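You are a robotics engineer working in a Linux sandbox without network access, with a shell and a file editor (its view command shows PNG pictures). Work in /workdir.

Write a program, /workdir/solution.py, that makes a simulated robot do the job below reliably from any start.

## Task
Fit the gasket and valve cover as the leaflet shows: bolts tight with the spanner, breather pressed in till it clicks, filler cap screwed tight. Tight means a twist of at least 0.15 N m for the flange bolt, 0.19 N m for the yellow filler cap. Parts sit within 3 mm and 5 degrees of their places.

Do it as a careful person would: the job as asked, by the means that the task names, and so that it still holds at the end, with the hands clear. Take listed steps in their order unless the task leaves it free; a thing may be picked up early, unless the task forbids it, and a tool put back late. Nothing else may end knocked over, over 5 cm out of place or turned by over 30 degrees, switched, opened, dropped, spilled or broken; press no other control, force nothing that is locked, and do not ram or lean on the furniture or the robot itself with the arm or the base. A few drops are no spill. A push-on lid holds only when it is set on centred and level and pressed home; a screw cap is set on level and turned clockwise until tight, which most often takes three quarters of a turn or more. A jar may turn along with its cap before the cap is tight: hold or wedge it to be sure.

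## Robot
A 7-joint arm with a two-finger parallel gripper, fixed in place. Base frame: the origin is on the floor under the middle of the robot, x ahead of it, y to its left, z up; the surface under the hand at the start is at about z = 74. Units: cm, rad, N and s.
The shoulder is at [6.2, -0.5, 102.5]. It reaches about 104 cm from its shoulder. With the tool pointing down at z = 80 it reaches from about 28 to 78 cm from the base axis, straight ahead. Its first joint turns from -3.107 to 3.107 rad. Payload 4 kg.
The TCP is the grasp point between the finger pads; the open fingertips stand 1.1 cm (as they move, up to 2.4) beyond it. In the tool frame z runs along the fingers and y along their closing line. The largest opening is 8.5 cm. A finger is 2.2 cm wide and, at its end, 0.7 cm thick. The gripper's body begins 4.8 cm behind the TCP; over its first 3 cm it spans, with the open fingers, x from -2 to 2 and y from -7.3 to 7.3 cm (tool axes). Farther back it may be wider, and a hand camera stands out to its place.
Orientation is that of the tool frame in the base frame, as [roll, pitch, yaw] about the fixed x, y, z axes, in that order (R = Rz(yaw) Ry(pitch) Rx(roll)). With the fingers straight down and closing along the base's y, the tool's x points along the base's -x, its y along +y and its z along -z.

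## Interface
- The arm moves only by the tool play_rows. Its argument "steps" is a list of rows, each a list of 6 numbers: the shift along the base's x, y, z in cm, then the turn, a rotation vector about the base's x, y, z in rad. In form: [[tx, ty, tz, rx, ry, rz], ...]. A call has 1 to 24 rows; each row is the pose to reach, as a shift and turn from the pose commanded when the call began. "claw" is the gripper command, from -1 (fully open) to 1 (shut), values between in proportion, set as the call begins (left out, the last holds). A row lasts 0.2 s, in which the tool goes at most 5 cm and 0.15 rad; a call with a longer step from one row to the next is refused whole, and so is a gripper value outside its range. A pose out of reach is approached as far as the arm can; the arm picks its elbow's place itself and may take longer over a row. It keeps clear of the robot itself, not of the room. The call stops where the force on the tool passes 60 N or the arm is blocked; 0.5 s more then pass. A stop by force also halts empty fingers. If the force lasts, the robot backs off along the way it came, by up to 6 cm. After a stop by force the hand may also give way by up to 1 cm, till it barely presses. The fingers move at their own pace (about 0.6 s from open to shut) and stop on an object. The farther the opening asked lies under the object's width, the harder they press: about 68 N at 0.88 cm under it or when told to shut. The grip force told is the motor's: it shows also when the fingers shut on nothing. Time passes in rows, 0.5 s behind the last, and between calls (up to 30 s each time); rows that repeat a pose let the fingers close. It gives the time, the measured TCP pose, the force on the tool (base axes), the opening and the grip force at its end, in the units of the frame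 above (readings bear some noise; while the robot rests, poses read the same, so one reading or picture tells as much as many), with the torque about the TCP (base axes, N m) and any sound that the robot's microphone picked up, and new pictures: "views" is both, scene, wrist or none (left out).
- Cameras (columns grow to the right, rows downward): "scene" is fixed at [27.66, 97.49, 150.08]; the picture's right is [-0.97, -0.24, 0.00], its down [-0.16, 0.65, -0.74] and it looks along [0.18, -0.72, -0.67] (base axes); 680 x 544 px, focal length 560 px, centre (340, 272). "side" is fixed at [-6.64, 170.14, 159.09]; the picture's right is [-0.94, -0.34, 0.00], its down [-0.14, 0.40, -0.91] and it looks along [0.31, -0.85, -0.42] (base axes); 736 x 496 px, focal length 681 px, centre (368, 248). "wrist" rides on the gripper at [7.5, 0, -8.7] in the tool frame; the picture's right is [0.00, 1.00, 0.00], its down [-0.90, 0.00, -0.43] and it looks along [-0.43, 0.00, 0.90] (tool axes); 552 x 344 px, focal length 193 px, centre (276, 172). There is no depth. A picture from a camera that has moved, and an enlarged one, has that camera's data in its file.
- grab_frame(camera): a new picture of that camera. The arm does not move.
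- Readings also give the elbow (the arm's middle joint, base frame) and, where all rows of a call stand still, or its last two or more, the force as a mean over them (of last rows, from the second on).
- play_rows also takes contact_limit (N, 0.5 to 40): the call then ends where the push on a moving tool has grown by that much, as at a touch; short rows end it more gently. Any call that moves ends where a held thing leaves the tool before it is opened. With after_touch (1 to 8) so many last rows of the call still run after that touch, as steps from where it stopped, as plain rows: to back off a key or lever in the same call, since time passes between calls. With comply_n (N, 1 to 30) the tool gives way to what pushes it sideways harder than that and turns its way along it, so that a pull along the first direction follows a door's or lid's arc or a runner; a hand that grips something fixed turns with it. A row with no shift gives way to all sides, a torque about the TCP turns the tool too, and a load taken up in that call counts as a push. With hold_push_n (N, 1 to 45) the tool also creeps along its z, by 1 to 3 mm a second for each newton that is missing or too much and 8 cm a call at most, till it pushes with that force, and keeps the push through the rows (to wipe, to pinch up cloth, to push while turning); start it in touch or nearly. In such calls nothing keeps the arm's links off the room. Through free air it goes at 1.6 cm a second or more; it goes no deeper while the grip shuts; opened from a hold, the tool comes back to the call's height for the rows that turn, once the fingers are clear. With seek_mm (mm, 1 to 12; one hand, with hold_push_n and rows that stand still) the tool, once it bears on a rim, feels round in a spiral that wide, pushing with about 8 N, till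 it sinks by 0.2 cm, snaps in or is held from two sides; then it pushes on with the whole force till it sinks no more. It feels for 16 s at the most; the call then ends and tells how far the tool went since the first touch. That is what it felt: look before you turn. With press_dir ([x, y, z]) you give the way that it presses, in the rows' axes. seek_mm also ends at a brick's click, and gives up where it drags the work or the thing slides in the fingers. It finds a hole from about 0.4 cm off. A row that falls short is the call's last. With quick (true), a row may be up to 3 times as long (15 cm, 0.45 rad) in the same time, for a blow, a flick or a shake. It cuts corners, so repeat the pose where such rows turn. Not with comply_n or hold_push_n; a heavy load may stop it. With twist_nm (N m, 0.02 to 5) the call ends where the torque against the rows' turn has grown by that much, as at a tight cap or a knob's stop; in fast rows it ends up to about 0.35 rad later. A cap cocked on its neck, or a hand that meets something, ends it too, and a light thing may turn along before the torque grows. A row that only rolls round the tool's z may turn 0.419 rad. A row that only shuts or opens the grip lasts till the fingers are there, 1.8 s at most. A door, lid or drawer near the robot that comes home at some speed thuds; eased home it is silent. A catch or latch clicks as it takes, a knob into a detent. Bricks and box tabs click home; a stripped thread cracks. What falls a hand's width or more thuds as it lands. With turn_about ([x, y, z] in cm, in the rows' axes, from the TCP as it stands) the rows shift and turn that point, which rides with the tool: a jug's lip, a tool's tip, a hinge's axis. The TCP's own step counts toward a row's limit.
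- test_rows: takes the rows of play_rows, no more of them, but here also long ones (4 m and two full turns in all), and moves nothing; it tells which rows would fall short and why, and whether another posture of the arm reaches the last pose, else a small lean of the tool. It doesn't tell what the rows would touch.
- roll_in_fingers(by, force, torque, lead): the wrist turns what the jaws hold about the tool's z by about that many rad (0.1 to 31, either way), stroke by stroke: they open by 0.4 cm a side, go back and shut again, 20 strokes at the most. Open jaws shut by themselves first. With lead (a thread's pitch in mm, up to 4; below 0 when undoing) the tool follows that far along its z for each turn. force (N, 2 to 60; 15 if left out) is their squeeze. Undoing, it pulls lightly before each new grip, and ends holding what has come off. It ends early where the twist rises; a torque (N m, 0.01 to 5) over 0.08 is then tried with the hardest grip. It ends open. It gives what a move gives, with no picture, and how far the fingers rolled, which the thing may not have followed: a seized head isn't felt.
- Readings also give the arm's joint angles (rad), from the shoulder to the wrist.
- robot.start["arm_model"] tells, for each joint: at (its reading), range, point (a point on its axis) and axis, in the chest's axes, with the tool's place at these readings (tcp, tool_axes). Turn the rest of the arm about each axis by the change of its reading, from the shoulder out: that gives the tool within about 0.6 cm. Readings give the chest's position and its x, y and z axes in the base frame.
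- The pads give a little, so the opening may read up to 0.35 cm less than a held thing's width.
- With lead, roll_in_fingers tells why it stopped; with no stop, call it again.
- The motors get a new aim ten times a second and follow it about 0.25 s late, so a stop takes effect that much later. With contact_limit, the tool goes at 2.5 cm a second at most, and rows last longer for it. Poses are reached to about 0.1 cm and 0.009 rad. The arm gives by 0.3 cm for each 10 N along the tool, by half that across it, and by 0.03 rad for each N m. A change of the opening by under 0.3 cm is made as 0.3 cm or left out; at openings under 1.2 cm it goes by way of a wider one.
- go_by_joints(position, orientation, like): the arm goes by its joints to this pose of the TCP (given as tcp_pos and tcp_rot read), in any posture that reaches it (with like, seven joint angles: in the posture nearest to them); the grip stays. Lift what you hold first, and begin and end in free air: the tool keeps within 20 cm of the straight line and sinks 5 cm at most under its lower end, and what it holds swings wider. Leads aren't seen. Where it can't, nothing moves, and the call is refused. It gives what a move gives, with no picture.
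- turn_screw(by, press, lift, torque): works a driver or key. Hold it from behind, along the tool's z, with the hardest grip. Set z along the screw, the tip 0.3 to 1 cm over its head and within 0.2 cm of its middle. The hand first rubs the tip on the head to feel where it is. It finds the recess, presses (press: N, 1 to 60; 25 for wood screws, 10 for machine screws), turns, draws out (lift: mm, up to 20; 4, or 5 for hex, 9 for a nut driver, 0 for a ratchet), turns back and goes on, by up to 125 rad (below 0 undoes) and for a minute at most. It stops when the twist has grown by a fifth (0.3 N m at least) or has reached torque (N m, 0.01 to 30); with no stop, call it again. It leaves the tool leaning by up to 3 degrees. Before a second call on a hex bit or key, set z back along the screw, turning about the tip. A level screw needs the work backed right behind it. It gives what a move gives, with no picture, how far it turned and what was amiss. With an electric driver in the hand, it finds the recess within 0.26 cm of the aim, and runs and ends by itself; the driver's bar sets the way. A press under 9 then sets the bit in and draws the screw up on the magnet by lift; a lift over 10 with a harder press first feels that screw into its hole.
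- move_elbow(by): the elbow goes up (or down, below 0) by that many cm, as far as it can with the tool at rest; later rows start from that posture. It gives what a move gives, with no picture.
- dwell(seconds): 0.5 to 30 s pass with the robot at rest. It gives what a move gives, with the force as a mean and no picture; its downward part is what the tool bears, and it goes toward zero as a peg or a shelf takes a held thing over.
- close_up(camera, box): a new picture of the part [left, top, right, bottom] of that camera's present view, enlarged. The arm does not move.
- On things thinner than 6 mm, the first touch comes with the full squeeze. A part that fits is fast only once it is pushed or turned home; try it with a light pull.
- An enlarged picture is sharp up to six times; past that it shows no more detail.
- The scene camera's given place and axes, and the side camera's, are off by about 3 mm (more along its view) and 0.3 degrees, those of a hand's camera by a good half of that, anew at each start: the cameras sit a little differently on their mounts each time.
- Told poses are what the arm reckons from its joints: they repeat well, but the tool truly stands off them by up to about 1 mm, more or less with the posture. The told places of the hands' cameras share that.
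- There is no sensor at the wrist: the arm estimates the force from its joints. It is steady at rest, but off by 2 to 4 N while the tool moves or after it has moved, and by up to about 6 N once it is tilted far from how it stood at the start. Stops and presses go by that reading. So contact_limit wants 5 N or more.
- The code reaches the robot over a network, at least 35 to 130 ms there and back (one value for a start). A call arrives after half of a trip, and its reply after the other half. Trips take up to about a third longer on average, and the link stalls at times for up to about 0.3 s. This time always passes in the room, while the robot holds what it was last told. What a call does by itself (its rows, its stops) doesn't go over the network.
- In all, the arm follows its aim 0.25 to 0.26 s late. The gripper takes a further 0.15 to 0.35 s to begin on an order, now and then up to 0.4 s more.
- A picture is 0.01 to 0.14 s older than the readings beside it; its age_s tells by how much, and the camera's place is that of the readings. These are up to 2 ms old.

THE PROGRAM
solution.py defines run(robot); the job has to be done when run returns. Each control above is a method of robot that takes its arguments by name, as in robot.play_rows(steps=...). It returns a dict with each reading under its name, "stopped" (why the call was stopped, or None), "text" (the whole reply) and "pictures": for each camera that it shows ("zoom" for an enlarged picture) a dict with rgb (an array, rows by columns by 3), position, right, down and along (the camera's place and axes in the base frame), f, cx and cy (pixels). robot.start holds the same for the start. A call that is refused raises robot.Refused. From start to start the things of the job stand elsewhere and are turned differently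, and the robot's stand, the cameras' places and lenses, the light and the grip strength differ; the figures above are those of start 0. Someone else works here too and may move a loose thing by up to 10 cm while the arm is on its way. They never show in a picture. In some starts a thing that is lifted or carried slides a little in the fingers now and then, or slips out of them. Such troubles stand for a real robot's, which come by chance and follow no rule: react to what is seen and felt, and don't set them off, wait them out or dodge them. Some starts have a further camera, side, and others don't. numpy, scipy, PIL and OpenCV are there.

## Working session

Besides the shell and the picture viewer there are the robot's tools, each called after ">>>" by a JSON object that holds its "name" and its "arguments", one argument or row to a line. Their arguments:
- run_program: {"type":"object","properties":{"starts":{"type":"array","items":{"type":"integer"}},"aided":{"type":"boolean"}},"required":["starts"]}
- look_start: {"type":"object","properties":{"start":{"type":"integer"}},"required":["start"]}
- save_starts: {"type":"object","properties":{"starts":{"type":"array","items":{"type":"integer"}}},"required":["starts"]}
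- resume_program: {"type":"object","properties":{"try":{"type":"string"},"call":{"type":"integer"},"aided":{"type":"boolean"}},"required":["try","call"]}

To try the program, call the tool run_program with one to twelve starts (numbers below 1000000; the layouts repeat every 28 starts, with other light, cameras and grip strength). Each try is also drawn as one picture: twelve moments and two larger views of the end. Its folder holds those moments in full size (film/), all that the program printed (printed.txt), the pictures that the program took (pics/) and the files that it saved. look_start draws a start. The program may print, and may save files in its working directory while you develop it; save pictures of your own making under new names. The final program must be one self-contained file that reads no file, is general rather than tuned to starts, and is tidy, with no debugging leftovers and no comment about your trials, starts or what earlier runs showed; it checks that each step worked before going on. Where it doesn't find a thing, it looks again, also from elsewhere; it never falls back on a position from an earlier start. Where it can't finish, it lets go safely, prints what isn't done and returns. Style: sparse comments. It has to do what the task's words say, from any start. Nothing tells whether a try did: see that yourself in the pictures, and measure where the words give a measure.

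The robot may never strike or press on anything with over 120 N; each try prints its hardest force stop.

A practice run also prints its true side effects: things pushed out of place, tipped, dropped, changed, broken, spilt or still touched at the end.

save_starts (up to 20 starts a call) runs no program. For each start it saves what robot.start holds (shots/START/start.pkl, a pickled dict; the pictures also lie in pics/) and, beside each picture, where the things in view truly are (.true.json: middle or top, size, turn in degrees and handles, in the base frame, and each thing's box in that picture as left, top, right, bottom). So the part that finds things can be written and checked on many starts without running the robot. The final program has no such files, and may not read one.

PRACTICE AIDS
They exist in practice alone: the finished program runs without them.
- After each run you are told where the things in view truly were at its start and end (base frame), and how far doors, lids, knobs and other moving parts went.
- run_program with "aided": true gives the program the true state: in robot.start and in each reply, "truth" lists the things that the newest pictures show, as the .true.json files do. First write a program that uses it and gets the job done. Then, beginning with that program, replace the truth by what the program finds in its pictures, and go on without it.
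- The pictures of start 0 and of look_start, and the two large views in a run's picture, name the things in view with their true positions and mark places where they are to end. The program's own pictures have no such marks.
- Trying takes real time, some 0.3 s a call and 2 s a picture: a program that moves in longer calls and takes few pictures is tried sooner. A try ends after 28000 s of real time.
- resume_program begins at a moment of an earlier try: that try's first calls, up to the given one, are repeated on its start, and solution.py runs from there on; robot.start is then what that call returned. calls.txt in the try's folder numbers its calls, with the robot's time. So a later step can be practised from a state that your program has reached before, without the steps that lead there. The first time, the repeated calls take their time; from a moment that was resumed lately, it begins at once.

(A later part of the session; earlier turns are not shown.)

>>> {"name": "run_program", "arguments": {
  "starts": [0,2,4,5,8,10,11,12,13,14,16,17],
  "aided": true
}}

```text
start 0: the program ran to its end; ended at 2066 s after 905 calls; force stops 0; side effects: none; picture: runs/024_start0/film.png
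truly, at the start (base frame, cm): cork gasket middle [61.0, -15.5, 75.5], turned -90.0 degrees; small valve cover middle [69.2, 46.9, 76.7], turned -96.0 degrees; flange bolt middle [38.5, 38.8, 74.5], turned 159.0 degrees; flange bolt middle [53.8, 51.8, 74.5], turned -82.0 degrees; flange bolt middle [37.3, 21.7, 74.5], turned -129.0 degrees; flange bolt middle [52.2, 36.7, 74.5], turned 111.0 degrees; breather valve middle [43.6, 3.3, 75.0], turned -87.0 degrees; yellow filler cap middle [51.6, 61.7, 75.7], turned 63.0 degrees; combination spanner middle [44.5, -12.0, 75.8], turned -90.0 degrees
truly, at the end (base frame, cm): cork gasket middle [62.1, 14.9, 81.9], turned -90.0 degrees; small valve cover middle [62.1, 15.0, 84.8], turned -90.0 degrees; flange bolt middle [55.6, 24.5, 83.8], turned -24.0 degrees; flange bolt middle [55.6, 5.5, 83.8], turned -82.0 degrees; flange bolt middle [68.4, 9.5, 83.8], turned 83.0 degrees; flange bolt middle [68.4, 20.5, 83.8], turned -81.0 degrees; breather valve middle [62.0, 6.5, 87.5], turned -91.0 degrees; yellow filler cap middle [51.6, 61.7, 75.7], turned 63.0 degrees; combination spanner middle [44.5, -12.0, 75.8], turned -90.0 degrees
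FAILED at press the breather in 17 the breather did not click in; 17 a place cannot be looked at; 17 the breather was not found

start 2: the program ran to its end; ended at 1902 s after 741 calls; force stops 0; side effects: none; picture: runs/024_start2/film.png
truly, at the start (base frame, cm): cork gasket middle [66.0, -25.5, 75.5], turned -90.0 degrees; small valve cover middle [71.0, 34.9, 76.7], turned 72.0 degrees; flange bolt middle [47.6, 30.6, 74.5], turned 86.0 degrees; flange bolt middle [43.7, -7.1, 74.5], turned -90.0 degrees; flange bolt middle [54.9, 0.4, 74.5], turned -138.0 degrees; flange bolt middle [53.1, 18.1, 74.5], turned -165.0 degrees; breather valve middle [44.5, 22.6, 74.9], turned -76.0 degrees; yellow filler cap middle [49.7, 50.1, 75.7], turned 68.0 degrees
truly, at the end (base frame, cm): cork gasket middle [67.0, 5.0, 81.9], turned -90.0 degrees; small valve cover middle [67.0, 5.0, 84.8], turned -90.0 degrees; flange bolt middle [73.4, -0.5, 83.8], turned -96.0 degrees; flange bolt middle [60.6, -4.5, 83.8], turned -71.0 degrees; flange bolt middle [73.4, 10.5, 83.8], turned -82.0 degrees; flange bolt middle [60.6, 14.5, 83.8], turned -63.0 degrees; breather valve middle [67.0, -3.5, 87.3], turned -105.0 degrees; yellow filler cap middle [66.9, 13.2, 87.3], turned 60.0 degrees; combination spanner middle [49.5, -22.1, 75.8], turned -90.0 degrees
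DONE 3 the cover is no longer where it was

start 4: the program ran to its end; ended at 800 s after 228 calls; force stops 0; side effects: none; picture: runs/024_start4/film.png
truly, at the start (base frame, cm): cork gasket middle [61.0, -20.5, 75.5], turned -90.0 degrees; small valve cover middle [65.0, 35.0, 76.7], turned 175.0 degrees; flange bolt middle [47.6, 6.3, 74.5], turned -161.0 degrees; flange bolt middle [51.9, 6.8, 74.5], turned -22.0 degrees; flange bolt middle [50.5, 22.2, 74.5], turned 134.0 degrees; flange bolt middle [39.4, 17.4, 74.5], turned -157.0 degrees; breather valve middle [40.2, 36.0, 74.9], turned 101.0 degrees; yellow filler cap middle [42.8, 25.4, 75.7], turned 51.0 degrees
truly, at the end (base frame, cm): cork gasket middle [62.0, 10.0, 82.0], turned -90.0 degrees; small valve cover middle [62.0, 10.0, 84.8], turned -90.0 degrees; flange bolt middle [47.6, 6.3, 74.5], turned -161.0 degrees; flange bolt middle [51.9, 6.8, 74.5], turned -22.0 degrees; flange bolt middle [68.4, 4.5, 83.8], turned 147.0 degrees; flange bolt middle [55.6, 19.5, 83.8], turned -10.0 degrees; breather valve middle [40.2, 36.0, 74.9], turned 101.0 degrees; yellow filler cap middle [42.8, 25.4, 75.7], turned 51.0 degrees; combination spanner middle [44.5, -17.0, 75.8], turned -90.0 degrees
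FAILED at insert bolt 3 8 the bolt cannot be reached; 8 the bolt was not gripped; 8 the bolt cannot be reached

start 5: the program ran to its end; ended at 973 s after 252 calls; force stops 0; side effects: none; picture: runs/024_start5/film.png
truly, at the start (base frame, cm): cork gasket middle [66.0, -10.5, 75.5], turned -90.0 degrees; small valve cover middle [67.9, 52.4, 76.7], turned -104.0 degrees; flange bolt middle [42.3, 19.9, 74.3], turned -175.0 degrees; flange bolt middle [44.5, 38.3, 74.5], turned 157.0 degrees; flange bolt middle [43.6, 8.6, 74.5], turned 43.0 degrees; flange bolt middle [46.0, 30.4, 74.5], turned 178.0 degrees; breather valve middle [46.8, 35.8, 74.9], turned -130.0 degrees; yellow filler cap middle [46.9, 56.8, 75.7], turned -176.0 degrees; combination spanner middle [49.5, -7.0, 75.8], turned -90.0 degrees
truly, at the end (base frame, cm): cork gasket middle [67.0, 19.9, 82.0], turned -90.0 degrees; small valve cover middle [67.0, 19.9, 84.8], turned -90.0 degrees; flange bolt middle [73.4, 14.5, 83.8], turned 180.0 degrees; flange bolt middle [44.5, 38.3, 74.5], turned 157.0 degrees; flange bolt middle [60.6, 10.5, 83.8], turned 27.0 degrees; flange bolt middle [60.6, 29.5, 83.8], turned -6.0 degrees; breather valve middle [46.8, 35.8, 74.9], turned -130.0 degrees; yellow filler cap middle [46.9, 56.8, 75.7], turned -176.0 degrees; combination spanner middle [49.5, -7.0, 75.8], turned -90.0 degrees; leaflet middle [89.0, 13.9, 87.3], turned -102.0 degrees
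FAILED at insert bolt 4 10 the bolt cannot be reached; 10 the bolt cannot be reached; 10 the bolt cannot be reached

start 8: the program ran to its end; ended at 1946 s after 686 calls; force stops 0; side effects: none; picture: runs/024_start8/film.png
truly, at the start (base frame, cm): cork gasket middle [61.0, -20.5, 75.5], turned -90.0 degrees; small valve cover middle [66.9, 46.0, 76.7], turned -103.0 degrees; flange bolt middle [45.0, -3.9, 74.5], turned -117.0 degrees; flange bolt middle [58.7, -5.6, 74.5], turned 132.0 degrees; flange bolt middle [51.5, -1.0, 74.5], turned 143.0 degrees; flange bolt middle [48.7, 6.8, 74.5], turned 111.0 degrees; breather valve middle [47.3, 16.7, 74.9], turned 90.0 degrees; yellow filler cap middle [48.3, 23.9, 75.7], turned -4.0 degrees; combination spanner middle [44.5, -17.0, 75.8], turned -90.0 degrees
truly, at the end (base frame, cm): cork gasket middle [62.0, 10.0, 81.9], turned -90.0 degrees; small valve cover middle [62.0, 10.0, 84.8], turned -90.0 degrees; flange bolt middle [55.6, 19.5, 83.8], turned -58.0 degrees; flange bolt middle [55.6, 0.5, 83.8], turned -66.0 degrees; flange bolt middle [68.4, 4.5, 83.8], turned 154.0 degrees; flange bolt middle [68.4, 15.5, 83.8], turned -99.0 degrees; breather valve middle [61.9, 1.4, 87.4], turned -59.0 degrees; yellow filler cap middle [62.0, 18.2, 87.3], turned 0.0 degrees; combination spanner middle [44.5, -17.0, 75.8], turned -90.0 degrees
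DONE 3 the cover slipped out of the fingers; 8 the bolt slipped out of the fingers; 8 the bolt slipped out of the fingers

start 10: the program ran to its end; ended at 1840 s after 695 calls; force stops 0; side effects: none; picture: runs/024_start10/film.png
truly, at the start (base frame, cm): cork gasket middle [66.0, -15.5, 75.5], turned -90.0 degrees; small valve cover middle [69.7, 50.2, 76.7], turned 105.0 degrees; flange bolt middle [69.4, 32.4, 74.5], turned 151.0 degrees; flange bolt middle [54.1, 18.4, 74.5], turned 93.0 degrees; flange bolt middle [54.4, 5.0, 74.5], turned -172.0 degrees; flange bolt middle [54.3, 32.4, 74.5], turned 78.0 degrees; breather valve middle [55.1, 24.9, 74.9], turned 123.0 degrees; yellow filler cap middle [52.3, 49.0, 75.7], turned 26.0 degrees
truly, at the end (base frame, cm): cork gasket middle [67.0, 15.0, 81.9], turned -90.0 degrees; small valve cover middle [67.0, 15.0, 84.8], turned -90.0 degrees; flange bolt middle [73.4, 20.5, 83.8], turned -84.0 degrees; flange bolt middle [73.4, 9.5, 83.8], turned 68.0 degrees; flange bolt middle [60.6, 5.5, 83.8], turned 61.0 degrees; flange bolt middle [60.6, 24.5, 83.8], turned 73.0 degrees; breather valve middle [57.3, 47.7, 76.3], turned 60.0 degrees; yellow filler cap middle [52.3, 49.0, 75.7], turned 26.0 degrees; combination spanner middle [49.5, -12.0, 75.8], turned -90.0 degrees
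FAILED at press the breather in 8 the bolt slipped out of the fingers; 17 the breather slipped out of the fingers; 17 the breather was not found; 17 the breather was not found

start 11: the program ran to its end; ended at 1098 s after 304 calls; force stops 0; side effects: none; picture: runs/024_start11/film.png
truly, at the start (base frame, cm): cork gasket middle [56.0, -15.5, 75.5], turned -90.0 degrees; small valve cover middle [58.2, 48.8, 76.7], turned 75.0 degrees; flange bolt middle [47.0, 16.0, 74.9], turned -163.0 degrees; flange bolt middle [35.5, 36.7, 74.5], turned 160.0 degrees; flange bolt middle [43.5, 28.8, 74.5], turned 118.0 degrees; flange bolt middle [33.2, 29.6, 74.5], turned -86.0 degrees; breather valve middle [38.2, 25.7, 74.9], turned 114.0 degrees; yellow filler cap middle [38.6, 48.4, 75.7], turned -91.0 degrees
truly, at the end (base frame, cm): cork gasket middle [57.0, 15.1, 81.9], turned -90.0 degrees; small valve cover middle [57.0, 15.0, 84.8], turned -90.0 degrees; flange bolt middle [63.4, 20.5, 84.3], turned -53.0 degrees; flange bolt middle [50.6, 24.5, 83.8], turned -80.0 degrees; flange bolt middle [50.6, 5.5, 83.8], turned 133.0 degrees; flange bolt middle [63.4, 9.5, 83.8], turned 143.0 degrees; breather valve middle [38.2, 25.7, 74.9], turned 114.0 degrees; yellow filler cap middle [38.6, 48.4, 75.7], turned -91.0 degrees; combination spanner middle [39.5, -12.0, 75.8], turned -90.0 degrees
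FAILED at insert bolt 4 8 there is no clear way for the arm; 10 the bolt does not stand in its hole; 10 the bolt cannot be reached; 10 the bolt cannot be reached

start 12: the program ran to its end; ended at 2079 s after 754 calls; force stops 0; side effects: none; picture: runs/024_start12/film.png
truly, at the start (base frame, cm): cork gasket middle [61.0, -15.5, 75.5], turned -90.0 degrees; small valve cover middle [62.6, 52.1, 76.7], turned -99.0 degrees; flange bolt middle [50.7, 13.1, 74.5], turned -162.0 degrees; flange bolt middle [52.0, 33.3, 74.5], turned -174.0 degrees; flange bolt middle [50.7, 4.8, 74.5], turned -19.0 degrees; flange bolt middle [49.3, -15.8, 74.5], turned -107.0 degrees; breather valve middle [39.5, 25.9, 74.9], turned 58.0 degrees; yellow filler cap middle [42.8, 54.8, 75.7], turned -13.0 degrees; combination spanner middle [44.5, -12.0, 75.8], turned -90.0 degrees
truly, at the end (base frame, cm): cork gasket middle [62.0, 15.0, 81.9], turned -90.0 degrees; small valve cover middle [62.0, 14.9, 84.8], turned -90.0 degrees; flange bolt middle [68.4, 20.5, 83.8], turned -69.0 degrees; flange bolt middle [55.6, 5.5, 83.8], turned 15.0 degrees; flange bolt middle [68.4, 9.5, 83.8], turned 83.0 degrees; flange bolt middle [55.6, 24.5, 83.8], turned 141.0 degrees; breather valve middle [62.0, 6.4, 87.2], turned -97.0 degrees; yellow filler cap middle [62.0, 23.1, 87.3], turned 0.0 degrees; combination spanner middle [44.5, -12.2, 75.8], turned -90.0 degrees
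DONE 2 the gasket slipped out of the fingers; 2 the gasket slipped out of the fingers; 4 the bolt slipped out of the fingers; 16 the spanner slipped out of the fingers; 16 the spanner was not found

start 13: the program ran to its end; ended at 818 s after 214 calls; force stops 0; side effects: none; picture: runs/024_start13/film.png
truly, at the start (base frame, cm): cork gasket middle [56.0, -15.5, 75.5], turned -90.0 degrees; small valve cover middle [58.8, 44.1, 76.7], turned 89.0 degrees; flange bolt middle [47.6, 32.4, 74.5], turned 76.0 degrees; flange bolt middle [41.4, 34.2, 74.7], turned -53.0 degrees; flange bolt middle [45.9, 48.0, 74.5], turned -176.0 degrees; flange bolt middle [43.0, 3.7, 74.5], turned 177.0 degrees; breather valve middle [33.9, 16.1, 74.9], turned 1.0 degrees; yellow filler cap middle [36.6, 42.3, 75.7], turned 74.0 degrees
truly, at the end (base frame, cm): cork gasket middle [56.9, 15.0, 82.0], turned -90.0 degrees; small valve cover middle [56.9, 15.1, 84.8], turned -90.0 degrees; flange bolt middle [63.4, 9.5, 83.8], turned 141.0 degrees; flange bolt middle [41.4, 34.2, 74.7], turned -53.0 degrees; flange bolt middle [50.6, 24.5, 83.8], turned 41.0 degrees; flange bolt middle [50.6, 5.5, 84.3], turned -103.0 degrees; breather valve middle [33.9, 16.1, 74.9], turned 1.0 degrees; yellow filler cap middle [36.6, 42.3, 75.7], turned 74.0 degrees; combination spanner middle [39.5, -12.0, 75.8], turned -90.0 degrees
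FAILED at insert bolt 3 8 the bolt does not stand in its hole; 8 the bolt cannot be reached; 8 the bolt cannot be reached

start 14: the program ran to its end; ended at 1731 s after 614 calls; force stops 0; side effects: none; picture: runs/024_start14/film.png
truly, at the start (base frame, cm): cork gasket middle [28.6, -57.6, 75.5], turned -135.0 degrees; small valve cover middle [74.0, -18.3, 76.7], turned -45.0 degrees; flange bolt middle [63.6, -23.4, 74.5], turned 61.0 degrees; flange bolt middle [37.9, -35.8, 74.9], turned 142.0 degrees; flange bolt middle [53.9, -12.2, 74.7], turned -1.0 degrees; flange bolt middle [36.8, -18.9, 74.5], turned -154.0 degrees; breather valve middle [43.9, -26.4, 74.9], turned -144.0 degrees; yellow filler cap middle [65.4, 4.6, 75.7], turned -63.0 degrees
truly, at the end (base frame, cm): cork gasket middle [51.0, -36.8, 81.9], turned -135.0 degrees; small valve cover middle [50.9, -36.7, 84.8], turned -135.0 degrees; flange bolt middle [39.7, -39.0, 83.8], turned 43.0 degrees; flange bolt middle [51.5, -45.2, 83.8], turned 30.0 degrees; flange bolt middle [59.3, -37.4, 83.8], turned -73.0 degrees; flange bolt middle [53.1, -25.5, 83.8], turned -110.0 degrees; breather valve middle [44.9, -42.7, 87.3], turned -135.0 degrees; yellow filler cap middle [56.7, -30.9, 87.3], turned 0.0 degrees; combination spanner middle [19.4, -43.4, 75.8], turned -135.0 degrees
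DONE

start 16: the program ran to its end; ended at 2648 s after 1290 calls; force stops 0; side effects: none; picture: runs/024_start16/film.png
truly, at the start (base frame, cm): cork gasket middle [56.0, -25.5, 75.5], turned -90.0 degrees; small valve cover middle [60.2, 42.3, 76.7], turned -88.0 degrees; flange bolt middle [44.9, 24.8, 74.5], turned -122.0 degrees; flange bolt middle [37.4, 20.5, 74.5], turned 66.0 degrees; flange bolt middle [43.9, 17.7, 74.5], turned 121.0 degrees; flange bolt middle [46.8, -9.4, 74.5], turned -175.0 degrees; breather valve middle [53.2, 24.4, 74.9], turned -135.0 degrees; yellow filler cap middle [38.2, 34.0, 75.7], turned -163.0 degrees; combination spanner middle [39.5, -22.0, 75.8], turned -90.0 degrees
truly, at the end (base frame, cm): cork gasket middle [57.0, 5.0, 81.9], turned -90.0 degrees; small valve cover middle [57.0, 5.1, 84.8], turned -90.0 degrees; flange bolt middle [50.6, 14.5, 83.8], turned -107.0 degrees; flange bolt middle [63.4, -0.5, 83.8], turned -110.0 degrees; flange bolt middle [63.4, 10.5, 83.8], turned -72.0 degrees; flange bolt middle [50.6, -4.5, 83.8], turned -77.0 degrees; breather valve middle [53.2, 24.4, 74.9], turned -135.0 degrees; yellow filler cap middle [38.2, 34.0, 75.7], turned -163.0 degrees; combination spanner middle [39.4, -22.0, 75.8], turned -90.0 degrees
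FAILED at tighten bolt 4 15 a bolt did not come tight; 15 a bolt did not come tight; 15 a bolt did not come tight

start 17: the program ran to its end; ended at 329 s after 142 calls; force stops 0; side effects: none; picture: runs/024_start17/film.png
truly, at the start (base frame, cm): cork gasket middle [61.0, -5.5, 75.5], turned -90.0 degrees; small valve cover middle [58.6, 56.7, 76.7], turned -76.0 degrees; flange bolt middle [75.9, 38.1, 74.5], turned 113.0 degrees; flange bolt middle [49.1, 3.2, 74.5], turned 154.0 degrees; flange bolt middle [51.2, 13.9, 74.5], turned 117.0 degrees; flange bolt middle [41.7, 40.1, 74.5], turned -142.0 degrees; breather valve middle [50.0, 24.6, 74.9], turned -102.0 degrees; yellow filler cap middle [41.3, 53.9, 75.7], turned 1.0 degrees; combination spanner middle [44.5, -2.0, 75.8], turned -90.0 degrees
truly, at the end (base frame, cm): cork gasket middle [62.0, 25.0, 82.0], turned -90.0 degrees; small valve cover middle [61.9, 24.5, 85.0], turned -89.0 degrees; flange bolt middle [75.9, 38.1, 74.5], turned 113.0 degrees; flange bolt middle [49.1, 3.2, 74.5], turned 154.0 degrees; flange bolt middle [51.2, 13.9, 74.5], turned 117.0 degrees; flange bolt middle [55.3, 34.0, 84.7], turned -101.0 degrees; breather valve middle [50.0, 24.6, 74.9], turned -102.0 degrees; yellow filler cap middle [41.3, 53.9, 75.7], turned 1.0 degrees; combination spanner middle [44.5, -2.0, 75.8], turned -90.0 degrees
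FAILED at insert bolt 1 4 the bolt slipped out of the fingers; 4 the bolt does not stand in its hole; 4 the bolt cannot be reached
```

```bash
cd /workdir; cat /tmp/mk.txt | cut -c1-150; cat > dev/lg.sh <<'E'
#!/bin/bash
# lg.sh RUN_START fromMark toMark [pattern]
n=${1%_*}; s=${1#*_}; f=$(ls -d /workdir/runs/$(printf %03d $n)_start$s /workdir/runs/$(printf %03d $n)_start${s}_* 2>/dev/null | head -1)/log.txt
sed -n "/^MARK $2 /,/^MARK $3 /p" $f | grep -E "${4:-^(#|MARK)}" | cut -c1-${W:-200}
E
chmod +x dev/lg.sh; for s in 0 2 8 12 14; do echo == $s; dev/lg.sh 24_$s 17 18 | head -12; done
```

```text
0 ok calls 308 sim 528 cpu 19 
1 FAIL calls 350 sim 624 cpu 30 aside cover 24 True | aside bolt 24 True | SHORT | TROUBLE screw the filler cap tight: the filler cap did not come tig
2 ok calls 304 sim 512 cpu 64 aside bolt 24 True
3 ok calls 340 sim 584 cpu 235 aside cover 24 True | slow lay the cover 23 | slow insert bolt 1 23 | slow insert bolt 2 35 | slow insert bolt 3 26 | a
4 ok calls 317 sim 545 cpu 173 slow insert bolt 1 26 | slow insert bolt 2 38 | slow insert bolt 3 23 | aside bolt 24 True | slow insert bolt 4 55
5 ok calls 299 sim 524 cpu 26 SHORT
6 FAIL calls 158 sim 267 cpu 31 aside bolt 24 True | aside bolt 24 True | aside bolt 24 False | TROUBLE insert bolt 4: the bolt cannot be reached
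7 ok calls 290 sim 481 cpu 24 
8 ok calls 337 sim 600 cpu 33 aside bolt 24 True | aside breather 24 True
9 FAIL calls 156 sim 252 cpu 26 aside bolt 24 True | aside bolt 24 False | TROUBLE insert bolt 4: the bolt cannot be reached
10 ok calls 351 sim 591 cpu 47 aside cover 24 True | slow lay the cover 13 | aside bolt 24 True | aside breather 24 True | SHORT
11 ok calls 314 sim 562 cpu 32 aside bolt 24 True | SHORT
12 ok calls 325 sim 575 cpu 23 aside bolt 24 True | SHORT
13 FAIL calls 128 sim 230 cpu 15 aside bolt 24 False | TROUBLE insert bolt 4: the bolt cannot be reached
14 FAIL calls 158 sim 271 cpu 23 aside bolt 24 True | aside bolt 24 True | aside bolt 24 False | TROUBLE insert bolt 4: the bolt cannot be reached
15 ok calls 287 sim 488 cpu 21 
16 FAIL calls 325 sim 596 cpu 42 aside bolt 24 True | TROUBLE screw the filler cap tight: the filler cap did not come tight
17 FAIL calls 145 sim 250 cpu 40 aside bolt 24 True | aside bolt 24 False | TROUBLE insert bolt 4: the bolt cannot be reached
18 ok calls 344 sim 573 cpu 21 aside bolt 24 True | aside breather 24 True
19 FAIL calls 132 sim 216 cpu 14 aside bolt 24 False | TROUBLE insert bolt 4: the bolt cannot be reached
20 ok calls 326 sim 558 cpu 25 aside bolt 24 True | SHORT
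21 ok calls 317 sim 516 cpu 30 aside bolt 24 True | SHORT
22 ok calls 343 sim 595 cpu 39 aside bolt 24 True | aside bolt 24 True | aside bolt 24 True
23 ok calls 297 sim 506 cpu 24 SHORT
24 ok calls 304 sim 482 cpu 24 aside bolt 24 True
25 ok calls 301 sim 520 cpu 26 aside bolt 24 True | SHORT
26 FAIL calls 325 sim 604 cpu 26 aside bolt 24 True | SHORT | TROUBLE screw the filler cap tight: the filler cap did not come tight
27 ok calls 334 sim 571 cpu 23 aside bolt 24 True | aside bolt 24 True
== 0
MARK 17 817 press the breather in cpu 59
# measure breather True 0.1 0.63 0.6 bre(0,0,1;91)
# grasp breather 2 0.16 3.2 hover <[0.2, -0.01, 0.0] [0.0, 0.0, -0.3]> 0.4
# refused it found no way there; nothing moved [-0.25, 0.45, 0.09, 1.92, -0.58, 1.05, -0.83] [-0.38, 0.93, 0.0, 1.2, -0.95, 1.6, 2.24]
# follow <[0.0, 0.0, 0.0] [0.0, 0.0, 0.0]> bre(2,0,-1;1)
# aim bre(0,0,2;1)
# left 0.33
# pressed  43.7 [([62.0, 6.5, 87.5], -91.0, 1)]
# at [0.03, 0.09, 0.04]
# is bre(0,1,3;1)
# TROUBLE press the breather in the breather did not click in
MARK 17r 866 press the breather in cpu 60
== 2
MARK 17 651 press the breather in cpu 60
# measure breather True 0.07 0.6 0.61 bre(0,0,0;90)
# grasp breather 2 0.16 3.2 hover <[0.1, 0.03, 0.0] [0.0, 0.0, 0.1]> 0.35
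# follow <[0.0, 0.0, 0.0] [0.0, 0.0, 0.0]> bre(0,0,-1;0)
# aim bre(0,0,0;0)
# left 0.64
# pressed  snap 16.0 [([67.0, -3.5, 87.3], -105.0, 1)]
# at [-0.03, 0.13, 0.05]
# is bre(0,1,1;0)
MARK 18 689 set the filler cap on cpu 61
== 8
MARK 17 563 press the breather in cpu 68
# measure breather True 0.14 0.44 0.42 bre(0,0,0;90)
# aside breather 24 True
# grasp breather 173 2.95 5.9 hover <[0.05, -0.13, 0.0] [0.0, 0.0, -0.3]> 0.6
# follow <[0.0, 0.0, 0.0] [0.0, 0.0, 0.0]> bre(1,0,-1;90)
# measure breather True 0.04 0.77 0.74 bre(1,0,1;90)
# grasp breather 2 0.16 3.2 hover <[0.15, 0.01, 0.0] [0.0, 0.0, -0.2]> 0.37
# follow <[0.0, 0.0, 0.0] [0.0, 0.0, 0.0]> bre(2,0,-1;0)
# aim bre(0,0,1;0)
# left 0.82
# pressed  snap 19.8 [([61.9, 1.4, 87.4], -59.0, 1)]
# at [-0.09, 0.15, 0.02]
== 12
MARK 17 667 press the breather in cpu 108
# measure breather True 0.01 0.63 0.63 bre(1,-1,0;90)
# grasp breather 0 0.04 3.2 hover <[0.03, -0.07, 0.0] [0.0, 0.0, 0.3]> 0.42
# follow <[0.0, 0.0, 0.0] [0.0, 0.0, 0.0]> bre(0,0,-2;2)
# aim bre(0,-2,1;2)
# left 0.89
# pressed  snap 12.3 [([62.0, 6.4, 87.2], -97.0, 1)]
# at [0.08, 0.09, -0.04]
# is bre(0,-1,0;1)
MARK 18 704 set the filler cap on cpu 110
== 14
MARK 17 528 press the breather in cpu 60
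# measure breather True 0.1 0.68 0.74 bre(0,0,0;90)
# grasp breather 144 2.64 3.2 hover <[0.08, 0.05, 0.0] [0.0, 0.0, 0.1]> 0.43
# follow <[0.0, 0.0, 0.0] [0.0, 0.0, 0.0]> bre(1,0,0;0)
# aim bre(0,0,1;0)
# left 0.59
# pressed  snap 11.3 [([44.9, -42.7, 87.3], -135.0, 1)]
# at [0.05, 0.06, 0.02]
# is bre(1,1,1;1)
MARK 18 564 set the filler cap on cpu 61
```

```bash
cd /workdir && dev/lg.sh 24_14 12 16 "^# (hex|engage|stroke)|MARK" | head -50; echo; dev/lg.sh 24_16 15 15r "^# (hex|engage|stroke|follow)|MARK" | head -30
```

```text
MARK 12 278 tighten bolt 1 cpu 50
# hex [-0.06, -0.08, 0.57] [328.71, 328.8]
# engage 0 0 <[0.05, 0.05, 0.0] [-0.1, 0.0, 0.0]> [-1.4, 3.7, -0.7]
# stroke [278.8, 280.0] [-0.1, -0.09, -0.22, -0.19, -0.13, 0.02, 0.07, 0.04, 0.04, 0.11]
# hex [-0.05, -0.06, 0.57] [341.75, 341.66]
# engage 0 0 <[-0.02, 0.02, 0.02] [0.1, -0.1, -0.1]> [-0.6, 1.9, 0.0]
# stroke [301.66, 280.0] [0.0, 0.05, 0.13, 0.2, 0.29, 0.37, 0.62, 0.7]
# hex [-0.06, -0.09, 0.57] [305.43, 305.36]
# engage 0 0 <[0.03, 0.05, -0.01] [0.1, 0.1, 0.3]> [-0.5, 2.2, -0.4]
# stroke [290.36, 280.0] [0.69, 0.65, 0.62]
MARK 13 340 tighten bolt 2 cpu 54
# hex [-0.0, -0.09, 0.57] [46.16, 45.95]
# engage 0 0 <[0.01, -0.02, 0.01] [-0.0, -0.0, 0.1]> [0.3, 3.6, -0.7]
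# stroke [30.95, 30.0] [-0.05, 0.04, -0.05]
# hex [0.02, -0.05, 0.57] [93.42, 92.69]
# engage 0 0 <[-0.07, -0.04, 0.04] [0.1, 0.1, 0.2]> [-0.5, 1.6, 0.4]
# stroke [32.69, 30.0] [-0.15, -0.12, -0.03, 0.03, 0.02, 0.1, 0.03, 0.1, 0.15, 0.24, 0.36, 0.39]
# hex [0.02, -0.08, 0.57] [96.08, 96.39]
# engage 0 0 <[-0.07, 0.0, 0.01] [0.0, 0.1, -0.1]> [-0.3, 3.6, 1.1]
# stroke [81.39, 30.0] [0.47, 0.62, 0.61]
# hex [0.02, -0.06, 0.57] [84.77, 84.78]
# engage 0 0 <[-1.02, -0.25, -0.04] [-0.1, 0.5, -0.3]> [1.8, 1.9, 0.0]
# engage 0.07 0 <[-0.86, -0.22, 0.06] [-0.3, 0.1, -0.1]> [-0.4, 2.4, -0.9]
# engage -0.07 0 <[-1.04, -0.29, -0.04] [0.1, -0.0, 0.1]> [-0.6, -1.5, -0.6]
# engage 0 0.05 <[-0.88, -0.28, 0.01] [-0.1, -0.3, 2.8]> [-1.1, 1.4, -0.3]
# engage 0 -0.05 <[-0.97, -0.21, 0.01] [-0.1, 0.2, -2.7]> [-2.1, 3.4, 1.3]
# hex [0.02, -0.05, 0.57] [85.54, 85.02]
# engage 0 0 <[-1.02, -0.26, -0.01] [0.1, -0.2, -0.1]> [0.2, 1.7, -0.5]
# engage 0.07 0 <[-0.85, -0.21, 0.09] [-0.2, 0.1, -0.1]> [-0.7, 0.5, -3.1]
# engage -0.07 0 <[-0.93, -0.3, -0.0] [0.2, 0.2, 0.3]> [-0.2, 0.4, -1.1]
# engage 0 0.05 <[0.03, -0.01, -0.0] [0.1, -0.5, 3.2]> [-2.4, 1.6, 0.2]
# stroke [70.02, 30.0] [0.5, 0.71, 0.78]
MARK 14 427 tighten bolt 3 cpu 56
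# hex [-0.01, -0.11, 0.57] [286.42, 285.99]
# engage 0 0 <[0.03, -0.02, -0.02] [-0.0, 0.1, 0.0]> [-2.2, 2.8, 0.4]
# stroke [260.99, 260.0] [-0.08, -0.01, -0.06, -0.02, -0.05]
# hex [-0.03, -0.13, 0.57] [323.32, 323.48]
# engage 0 0 <[-0.04, 0.01, 0.01] [0.0, 0.3, -0.1]> [0.1, 4.0, -0.8]
# stroke [273.48, 260.0] [-0.04, -0.13, 0.06, 0.04, 0.17, 0.24, 0.31, 0.45, 0.51, 0.6]
# hex [-0.06, -0.13, 0.57] [277.56, 277.56]
# engage 0 0 <[-0.01, 0.01, 0.05] [0.0, -0.1, -0.1]> [-2.1, 5.3, -1.5]
# stroke [262.56, 260.0] [0.5, 0.69, 0.68]
MARK 15 471 tighten bolt 4 cpu 58
# hex [-0.03, -0.06, 0.57] [229.67, 229.2]
# engage 0 0 <[0.04, -0.01, -0.02] [-0.0, 0.1, -0.0]> [-0.1, 4.1, -0.4]
# stroke [179.2, 180.0] [0.11, 0.0, 0.13, 0.07, 0.11, 0.12, 0.16, 0.24, 0.12, 0.29]
# hex [-0.03, -0.04, 0.57] [243.51, 242.11]
# engage 0 0 <[0.05, 0.02, 0.08] [0.1, -0.2, 0.0]> [-1.3, 3.7, 0.6]
# stroke [212.11, 180.0] [0.25, 0.3, 0.37, 0.42, 0.56, 0.6]
# hex [-0.03, -0.05, 0.57] [216.22, 216.11]

MARK 15 451 tighten bolt 4 cpu 56
# follow <[-0.03, 0.03, -0.18] [-0.5, 1.3, 0.7]> spa(0,1,0;3)
# follow <[0.1, -0.02, 0.33] [0.1, -3.7, -0.2]> spa(-1,0,-1;4)
# follow <[-0.01, -0.03, -0.01] [0.0, 0.0, -0.2]> spa(-1,1,-2;7)
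# hex [-0.05, 0.04, 0.57] [268.19, 268.27]
# engage 0 0 <[-0.98, -0.29, 0.03] [-0.1, 0.4, 0.0]> [0.0, 2.5, -1.0]
# engage 0.07 0 <[-0.99, -0.28, -0.01] [-0.6, -0.1, -0.5]> [0.3, 1.7, -1.3]
# engage -0.07 0 <[-0.98, -0.29, 0.01] [0.5, 0.0, 0.5]> [-0.1, 1.8, -0.4]
# engage 0 0.05 <[-0.96, -0.37, 0.03] [-0.2, -0.3, 2.9]> [0.8, 2.7, -1.5]
# engage 0 -0.05 <[-1.01, -0.24, 0.0] [0.2, -0.0, -3.0]> [-0.7, 2.5, -0.1]
# follow <[-0.05, 0.06, -0.26] [0.1, 3.3, 0.4]> spa(0,1,0;7)
# follow <[0.07, -0.05, 0.25] [0.0, -2.8, -0.4]> spa(-1,1,0;4)
# follow <[-0.02, 0.02, 0.02] [0.0, -0.2, 0.1]> spa(0,1,-1;6)
# hex [-0.04, 0.03, 0.57] [267.33, 266.76]
# engage 0 0 <[-0.99, -0.26, -0.0] [-0.0, 0.3, 0.1]> [0.2, 2.9, -0.3]
# engage 0.07 0 <[-1.01, -0.25, -0.01] [-0.2, -0.2, -0.1]> [1.1, 1.9, -0.7]
# engage -0.07 0 <[-0.99, -0.29, 0.02] [0.4, 0.3, 0.7]> [1.2, 1.6, -0.5]
# engage 0 0.05 <[-0.99, -0.33, -0.0] [-0.3, 0.3, 2.7]> [0.0, 2.6, 0.1]
# engage 0 -0.05 <[-1.0, -0.21, -0.02] [0.0, 0.6, -2.5]> [1.0, 0.0, -1.6]
# follow <[0.01, -0.0, 0.05] [0.0, -0.6, -0.0]> spa(-1,2,-1;6)
# follow <[-0.01, 0.0, -0.03] [0.0, 0.3, 0.0]> spa(0,1,-1;7)
# hex [-0.04, 0.04, 0.57] [265.23, 265.66]
# engage 0 0 <[-0.98, -0.27, 0.01] [-0.3, 0.7, 0.3]> [0.0, 2.8, -1.6]
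# engage 0.07 0 <[-0.97, -0.28, 0.04] [-0.4, 0.7, 0.3]> [2.2, 0.9, -1.1]
# engage -0.07 0 <[-0.97, -0.27, -0.01] [0.1, 0.6, 0.6]> [-0.1, 0.1, -0.6]
# engage 0 0.05 <[-0.96, -0.3, -0.0] [-0.2, 0.7, 2.9]> [1.1, 1.8, 0.2]
# engage 0 -0.05 <[-1.01, -0.21, 0.0] [0.2, 0.7, -2.3]> [1.2, 1.3, 0.0]
# follow <[-0.02, -0.02, -0.02] [0.0, 0.2, -0.2]> spa(-1,2,-1;7)
# follow <[0.03, -0.01, 0.04] [0.0, -0.5, -0.0]> spa(-1,2,-1;6)
# hex [-0.04, 0.02, 0.57] [267.43, 266.08]
```

```bash
cd /workdir && dev/lg.sh 24_4 8 XX | head -24; for s in 11 13 17; do grep -B1 "# stands" runs/024_start$s/log.txt | cut -c1-110 | grep -v "^--" | paste - - | sed -E "s/wrist \[[^]]*\]//"; done; grep "# stands" runs/024_*/log.txt | awk '{print $(NF-1)}' | tr '\n' ' '; dev/lg.sh 24_17 3 XX | head -24; python3 dev/pv.py 24_4 L4 24_5 L1 24_13 L1 -c 3 -k 0.9
```

```text
MARK 8 203 insert bolt 3 cpu 45
# measure bolt True 0.07 0.94 0.95 bol(0,-1,0;85)
# aside bolt 24 False
MARK stuck 209 insert bolt 3 cpu 49
# TROUBLE insert bolt 3 the bolt cannot be reached
MARK 8r 210 insert bolt 3 cpu 49
# measure bolt True 0.05 0.98 0.96 bol(0,0,0;85)
# aside bolt 24 True
# grasp bolt 229 2.9 6.43 hover <[0.0, 0.01, 0.0] [0.0, 0.0, -0.4]> 0.87
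# 219 772.6 play {'contact_limit': 10} [47.56, 6.11, 78.27] [3.055, 0.0, 3.032] F [-1.4, 1.2, 2.5] T [-0.17, 0.2, -0.01] o 6.48 0.1 stopped in row 2: the force on the tool changed by as much as was as
# TROUBLE insert bolt 3 the bolt was not gripped
MARK 8rr 222 insert bolt 3 cpu 53
# measure bolt False 0.32 0.92 0.94 bol(0,0,2;85)
# aside bolt 24 False
MARK stuck 226 insert bolt 3 cpu 57
# TROUBLE insert bolt 3 the bolt cannot be reached
# END FAILED at insert bolt 3
PIC 40 	# stands <[0.07, 0.09, -0.0] [14.2, 0.0, 0.0]> 0.79 bol(-1,0,0;0)
PIC 48 	# stands <[0.07, 0.02, 0.02] [-6.4, 0.0, -0.0]> 0.72 bol(0,1,0;0)
PIC 61 	# stands <[0.12, 0.05, 0.03] [-17.9, 0.0, -0.0]> 0.88 bol(0,0,0;0)
PIC 69 	# stands <[0.05, 0.0, 0.0] [3.2, -0.0, -0.0]> 0.37 bol(-1,1,0;0)
PIC 40 	# stands <[-0.02, 0.13, -0.02] [9.9, 0.0, 0.0]> 0.78 bol(1,-2,0;0)
PIC 48 	# stands <[0.14, 0.19, 0.04] [-12.9, 0.0, 0.0]> 0.96 bol(2,-2,0;0)
PIC 56 	# stands <[0.05, 0.01, -0.0] [10.9, -0.0, 0.0]> 0.09 bol(2,-2,0;0)
PIC 48 	# stands <[-0.08, 0.0, -0.0] [4.2, 0.0, 0.0]> 0.07 bol(-3,-4,4;1)
0.82 0.76 0.88 0.95 0.88 0.85 0.83 0.78 0.79 0.72 0.88 0.37 0.84 0.65 0.45 0.94 0.78 0.96 0.09 0.82 0.86 0.73 0.88 0.87 0.97 1.0 0.87 0.07 0.92 0.84 0.84 0.71 0.88 0.88 0.74 0.8 0.89 0.88 0.83 0.79 0.86 MARK 3 50 lay the cover cpu 33
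# measure cover True 0.23 0.77 0.66 cov(-1,0,0;0)
# grasp cover 10 1.26 6.2 hover <[-0.04, -0.03, 0.0] [0.0, 0.0, 0.1]> 0.59
# sight 0.78
# follow <[-0.0, -0.0, -0.68] [0.3, 0.2, 0.1]> cov(1,0,-1;0)
# sight 0.77
# follow <[-0.01, 0.02, 0.01] [-0.0, -0.0, 0.0]> cov(0,0,-1;0)
# lower -0.13
# laid cover <[0.03, -0.06, -0.05] [-0.1, -0.4, 0.0]> 0.86 <[0.05, -0.06, 0.0] [0.0, 0.0, -0.1]> 0.79 cov(0,1,0;0) [([62.0, 25.0, 84.8], -90.0, 0)]
MARK 4 80 insert bolt 1 cpu 35
# measure bolt True 0.19 0.61 0.6 bol(6,-5,0;85)
# grasp bolt 0 0.04 1.88 hover <[-0.13, 0.02, 0.0] [-0.0, 0.0, 0.1]> 0.54
# TROUBLE insert bolt 1 the bolt slipped out of the fingers
MARK 4r 98 insert bolt 1 cpu 37
# not there bolt 0.0
# measure bolt True 0.02 0.99 0.99 bol(0,0,0;85)
# grasp bolt 50 1.4 2.59 hover <[-0.02, 0.03, 0.0] [0.0, 0.0, -0.2]> 0.99
# follow <[0.0, 0.0, 0.0] [0.0, 0.0, 0.0]> bol(1,0,0;1)
# aim bol(0,0,1;1) [0.01, -0.01, 0.28]
# stands <[-0.08, 0.0, -0.0] [4.2, 0.0, 0.0]> 0.07 bol(-3,-4,4;1)
# TROUBLE insert bolt 1 the bolt does not stand in its hole
MARK 4rr 130 insert bolt 1 cpu 41
# measure bolt False 12.56 0.75 0.04 bol(-1,-1,0;1)
# aside bolt 0 False
```

View /workdir/dev/v.png

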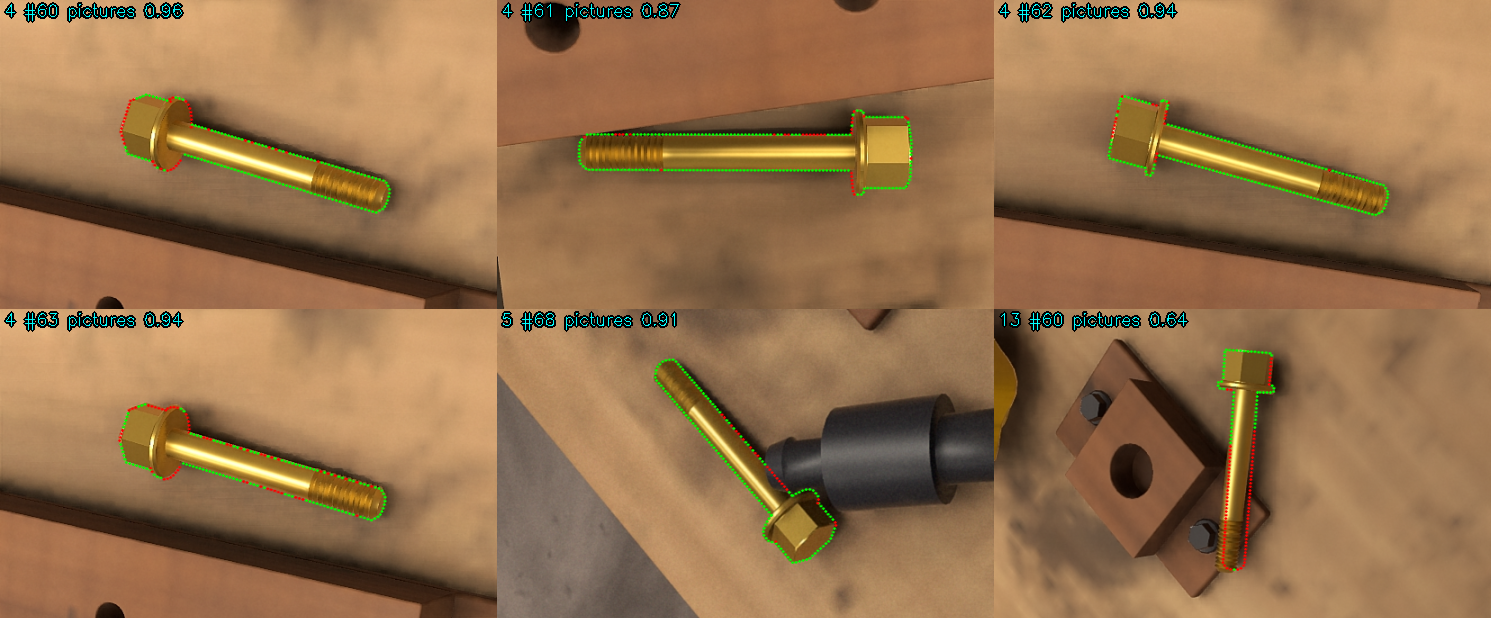

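```bash
cd /workdir && W=230 dev/lg.sh 24_17 4r 4rr "^[0-9]" | tail -7 | sed 's/ q .*//'; echo; W=250 dev/lg.sh 24_17 4 4r "^[0-9]" | tail -4 | sed 's/ q .*//';  echo; W=230 dev/lg.sh 24_13 4 5 "^[0-9]" | tail -5 | sed 's/ q .*//'; dev/lg.sh 24_13 3 4 | tail -3; W=330 dev/lg.sh 24_4 8r 8rr "^[0-9]" | tail -6 | sed 's/ q .*//'; python3 dev/pv.py 24_11 69 24_13 56 24_17 48 -c 3 -k 0.9
```

```text
121 258.1 play {} [53.64, 34.38, 90.23] [3.084, -1.52, 0.061] F [3.4, -1.9, 2.6] T [-0.25, 0.28, 0.19] o 0.53 72.9   go/go
124 260.0 play {'contact_limit': 10} [53.64, 34.37, 88.87] [3.084, -1.52, 0.059] F [2.6, -0.8, 2.9] T [-0.14, 0.31, 0.03] o 0.53 72.9   settle/steer
125 263.1 play {'contact_limit': 6} [53.63, 34.38, 87.29] [3.086, -1.52, 0.057] F [2.3, -0.5, 3.2] T [-0.09, 0.27, -0.02] o 0.53 72.9   lower/insert_bolt
126 264.7 play {'claw': 0.39} [53.62, 34.38, 87.29] [3.084, -1.52, 0.059] F [2.2, -0.6, 3.4] T [-0.09, 0.28, -0.01] o 2.6 0.1  ['mean force: [2.26, -0.54, 3.36]'] grip/insert_bolt
127 266.0 play {'claw': 0.39} [53.62, 34.38, 87.29] [3.084, -1.52, 0.059] F [2.2, -0.5, 3.4] T [-0.09, 0.28, 0.0] o 2.6 0.0  ['mean force: [2.25, -0.54, 3.38]'] grip/release
128 268.1 play {'contact_limit': 25} [50.63, 34.39, 88.37] [3.088, -1.52, 0.056] F [3.1, -0.6, 2.8] T [-0.08, 0.19, -0.19] o 2.6 0.0   release/insert_bolt
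130 270.4 play {'contact_limit': 25} [50.62, 34.39, 91.36] [3.086, -1.52, 0.057] F [2.2, 0.2, 1.4] T [-0.24, -0.07, -0.34] o 2.6 0.2   let_go/attempt

95 201.2 go_b {} [43.96, 39.39, 84.3] [2.892, -0.19, 1.743] F [1.0, 1.7, 0.0] T [-0.36, 0.18, 0.12] o 0.53 72.8   swing/go
96 203.4 go_b {} [46.64, 38.52, 87.6] [2.844, -0.546, 1.222] F [1.3, 1.8, 1.4] T [-0.3, 0.15, 0.01] o 0.0 57.9 the held thing left the tool ['heard: thud', 'stopped: the held thing left the tool; the commanded pose is now the measured one'] swing/go 
97 205.1 play {'claw': 0.72} [46.59, 38.56, 87.6] [2.843, -0.545, 1.223] F [1.0, 2.1, 1.4] T [-0.31, 0.17, 0.02] o 1.2 0.2  ['mean force: [0.99, 2.04, 1.41]'] grip/let_go
98 207.1 play {'contact_limit': 25} [46.6, 38.59, 90.57] [2.843, -0.546, 1.224] F [1.2, 1.3, 1.0] T [-0.28, -0.01, -0.14] o 1.2 0.1   let_go/attempt

100 222.2 play {'contact_limit': 10} [49.01, 26.21, 88.98] [3.135, -1.319, -0.78] F [0.7, -0.1, -0.4] T [-0.52, -0.1, 0.01] o 0.57 59.7   settle/steer
101 225.2 play {'contact_limit': 6} [49.06, 26.15, 87.41] [3.135, -1.319, -0.78] F [1.9, -0.9, -0.5] T [-0.46, -0.03, 0.03] o 0.57 60.1   lower/insert_bolt
102 227.0 play {'claw': 0.39} [49.05, 26.15, 87.41] [3.135, -1.319, -0.78] F [1.9, -0.9, -0.4] T [-0.45, -0.02, 0.03] o 2.61 0.0  ['mean force: [1.89, -0.87, -0.42]'] grip/insert_bolt
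103 228.2 play {'claw': 0.39} [49.06, 26.15, 87.42] [3.135, -1.319, -0.78] F [1.9, -0.9, -0.4] T [-0.44, -0.03, 0.03] o 2.61 0.1  ['mean force: [1.87, -0.88, -0.38]'] grip/release
104 230.3 play {'contact_limit': 25} [46.86, 28.32, 88.45] [3.137, -1.319, -0.78] F [1.0, -1.2, -1.5] T [-0.34, -0.23, 0.0] o 2.61 0.0   release/insert_bolt
# lower -0.13
# laid cover <[-0.06, 0.04, -0.1] [0.3, -0.4, 0.0]> 0.84 <[-0.08, 0.04, 0.0] [0.0, 0.0, -0.1]> 0.82 cov(1,-1,0;0) [([56.9, 15.1, 84.8], -90.0, 0)]
MARK 4 80 insert bolt 1 cpu 34
216 769.5 go_b {} [47.54, 6.11, 85.42] [3.056, -0.001, 3.033] F [-0.2, 0.6, 0.3] T [-0.15, 0.01, -0.02] o 6.48 0.0   swing/go
217 770.6 play {} [47.48, 6.1, 80.41] [3.051, 0.0, 3.032] F [-0.1, 0.1, 0.5] T [0.11, 0.15, -0.09] o 6.48 0.1   go/go
219 772.6 play {'contact_limit': 10} [47.56, 6.11, 78.27] [3.055, 0.0, 3.032] F [-1.4, 1.2, 2.5] T [-0.17, 0.2, -0.01] o 6.48 0.1 stopped in row 2: the force on the tool changed by as much as was asked  settle/grasp
220 773.8 play {'claw': -0.51} [47.59, 6.1, 78.28] [3.053, 0.0, 3.032] F [-1.1, 1.2, 2.2] T [-0.16, 0.2, -0.01] o 6.48 0.5  ['mean force: [-1.22, 1.34, 2.45]'] grip/grasp
221 774.9 play {} [47.5, 6.12, 82.3] [3.051, 0.002, 3.032] F [0.0, 0.3, -0.3] T [-0.01, 0.01, -0.02] o 6.48 0.0   grasp/move_aside
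222 776.8 play {'contact_limit': 25} [47.6, 6.13, 85.29] [3.051, 0.002, 3.032] F [0.9, 0.3, -0.1] T [0.06, 0.25, 0.07] o 6.48 0.1   let_go/attempt
```

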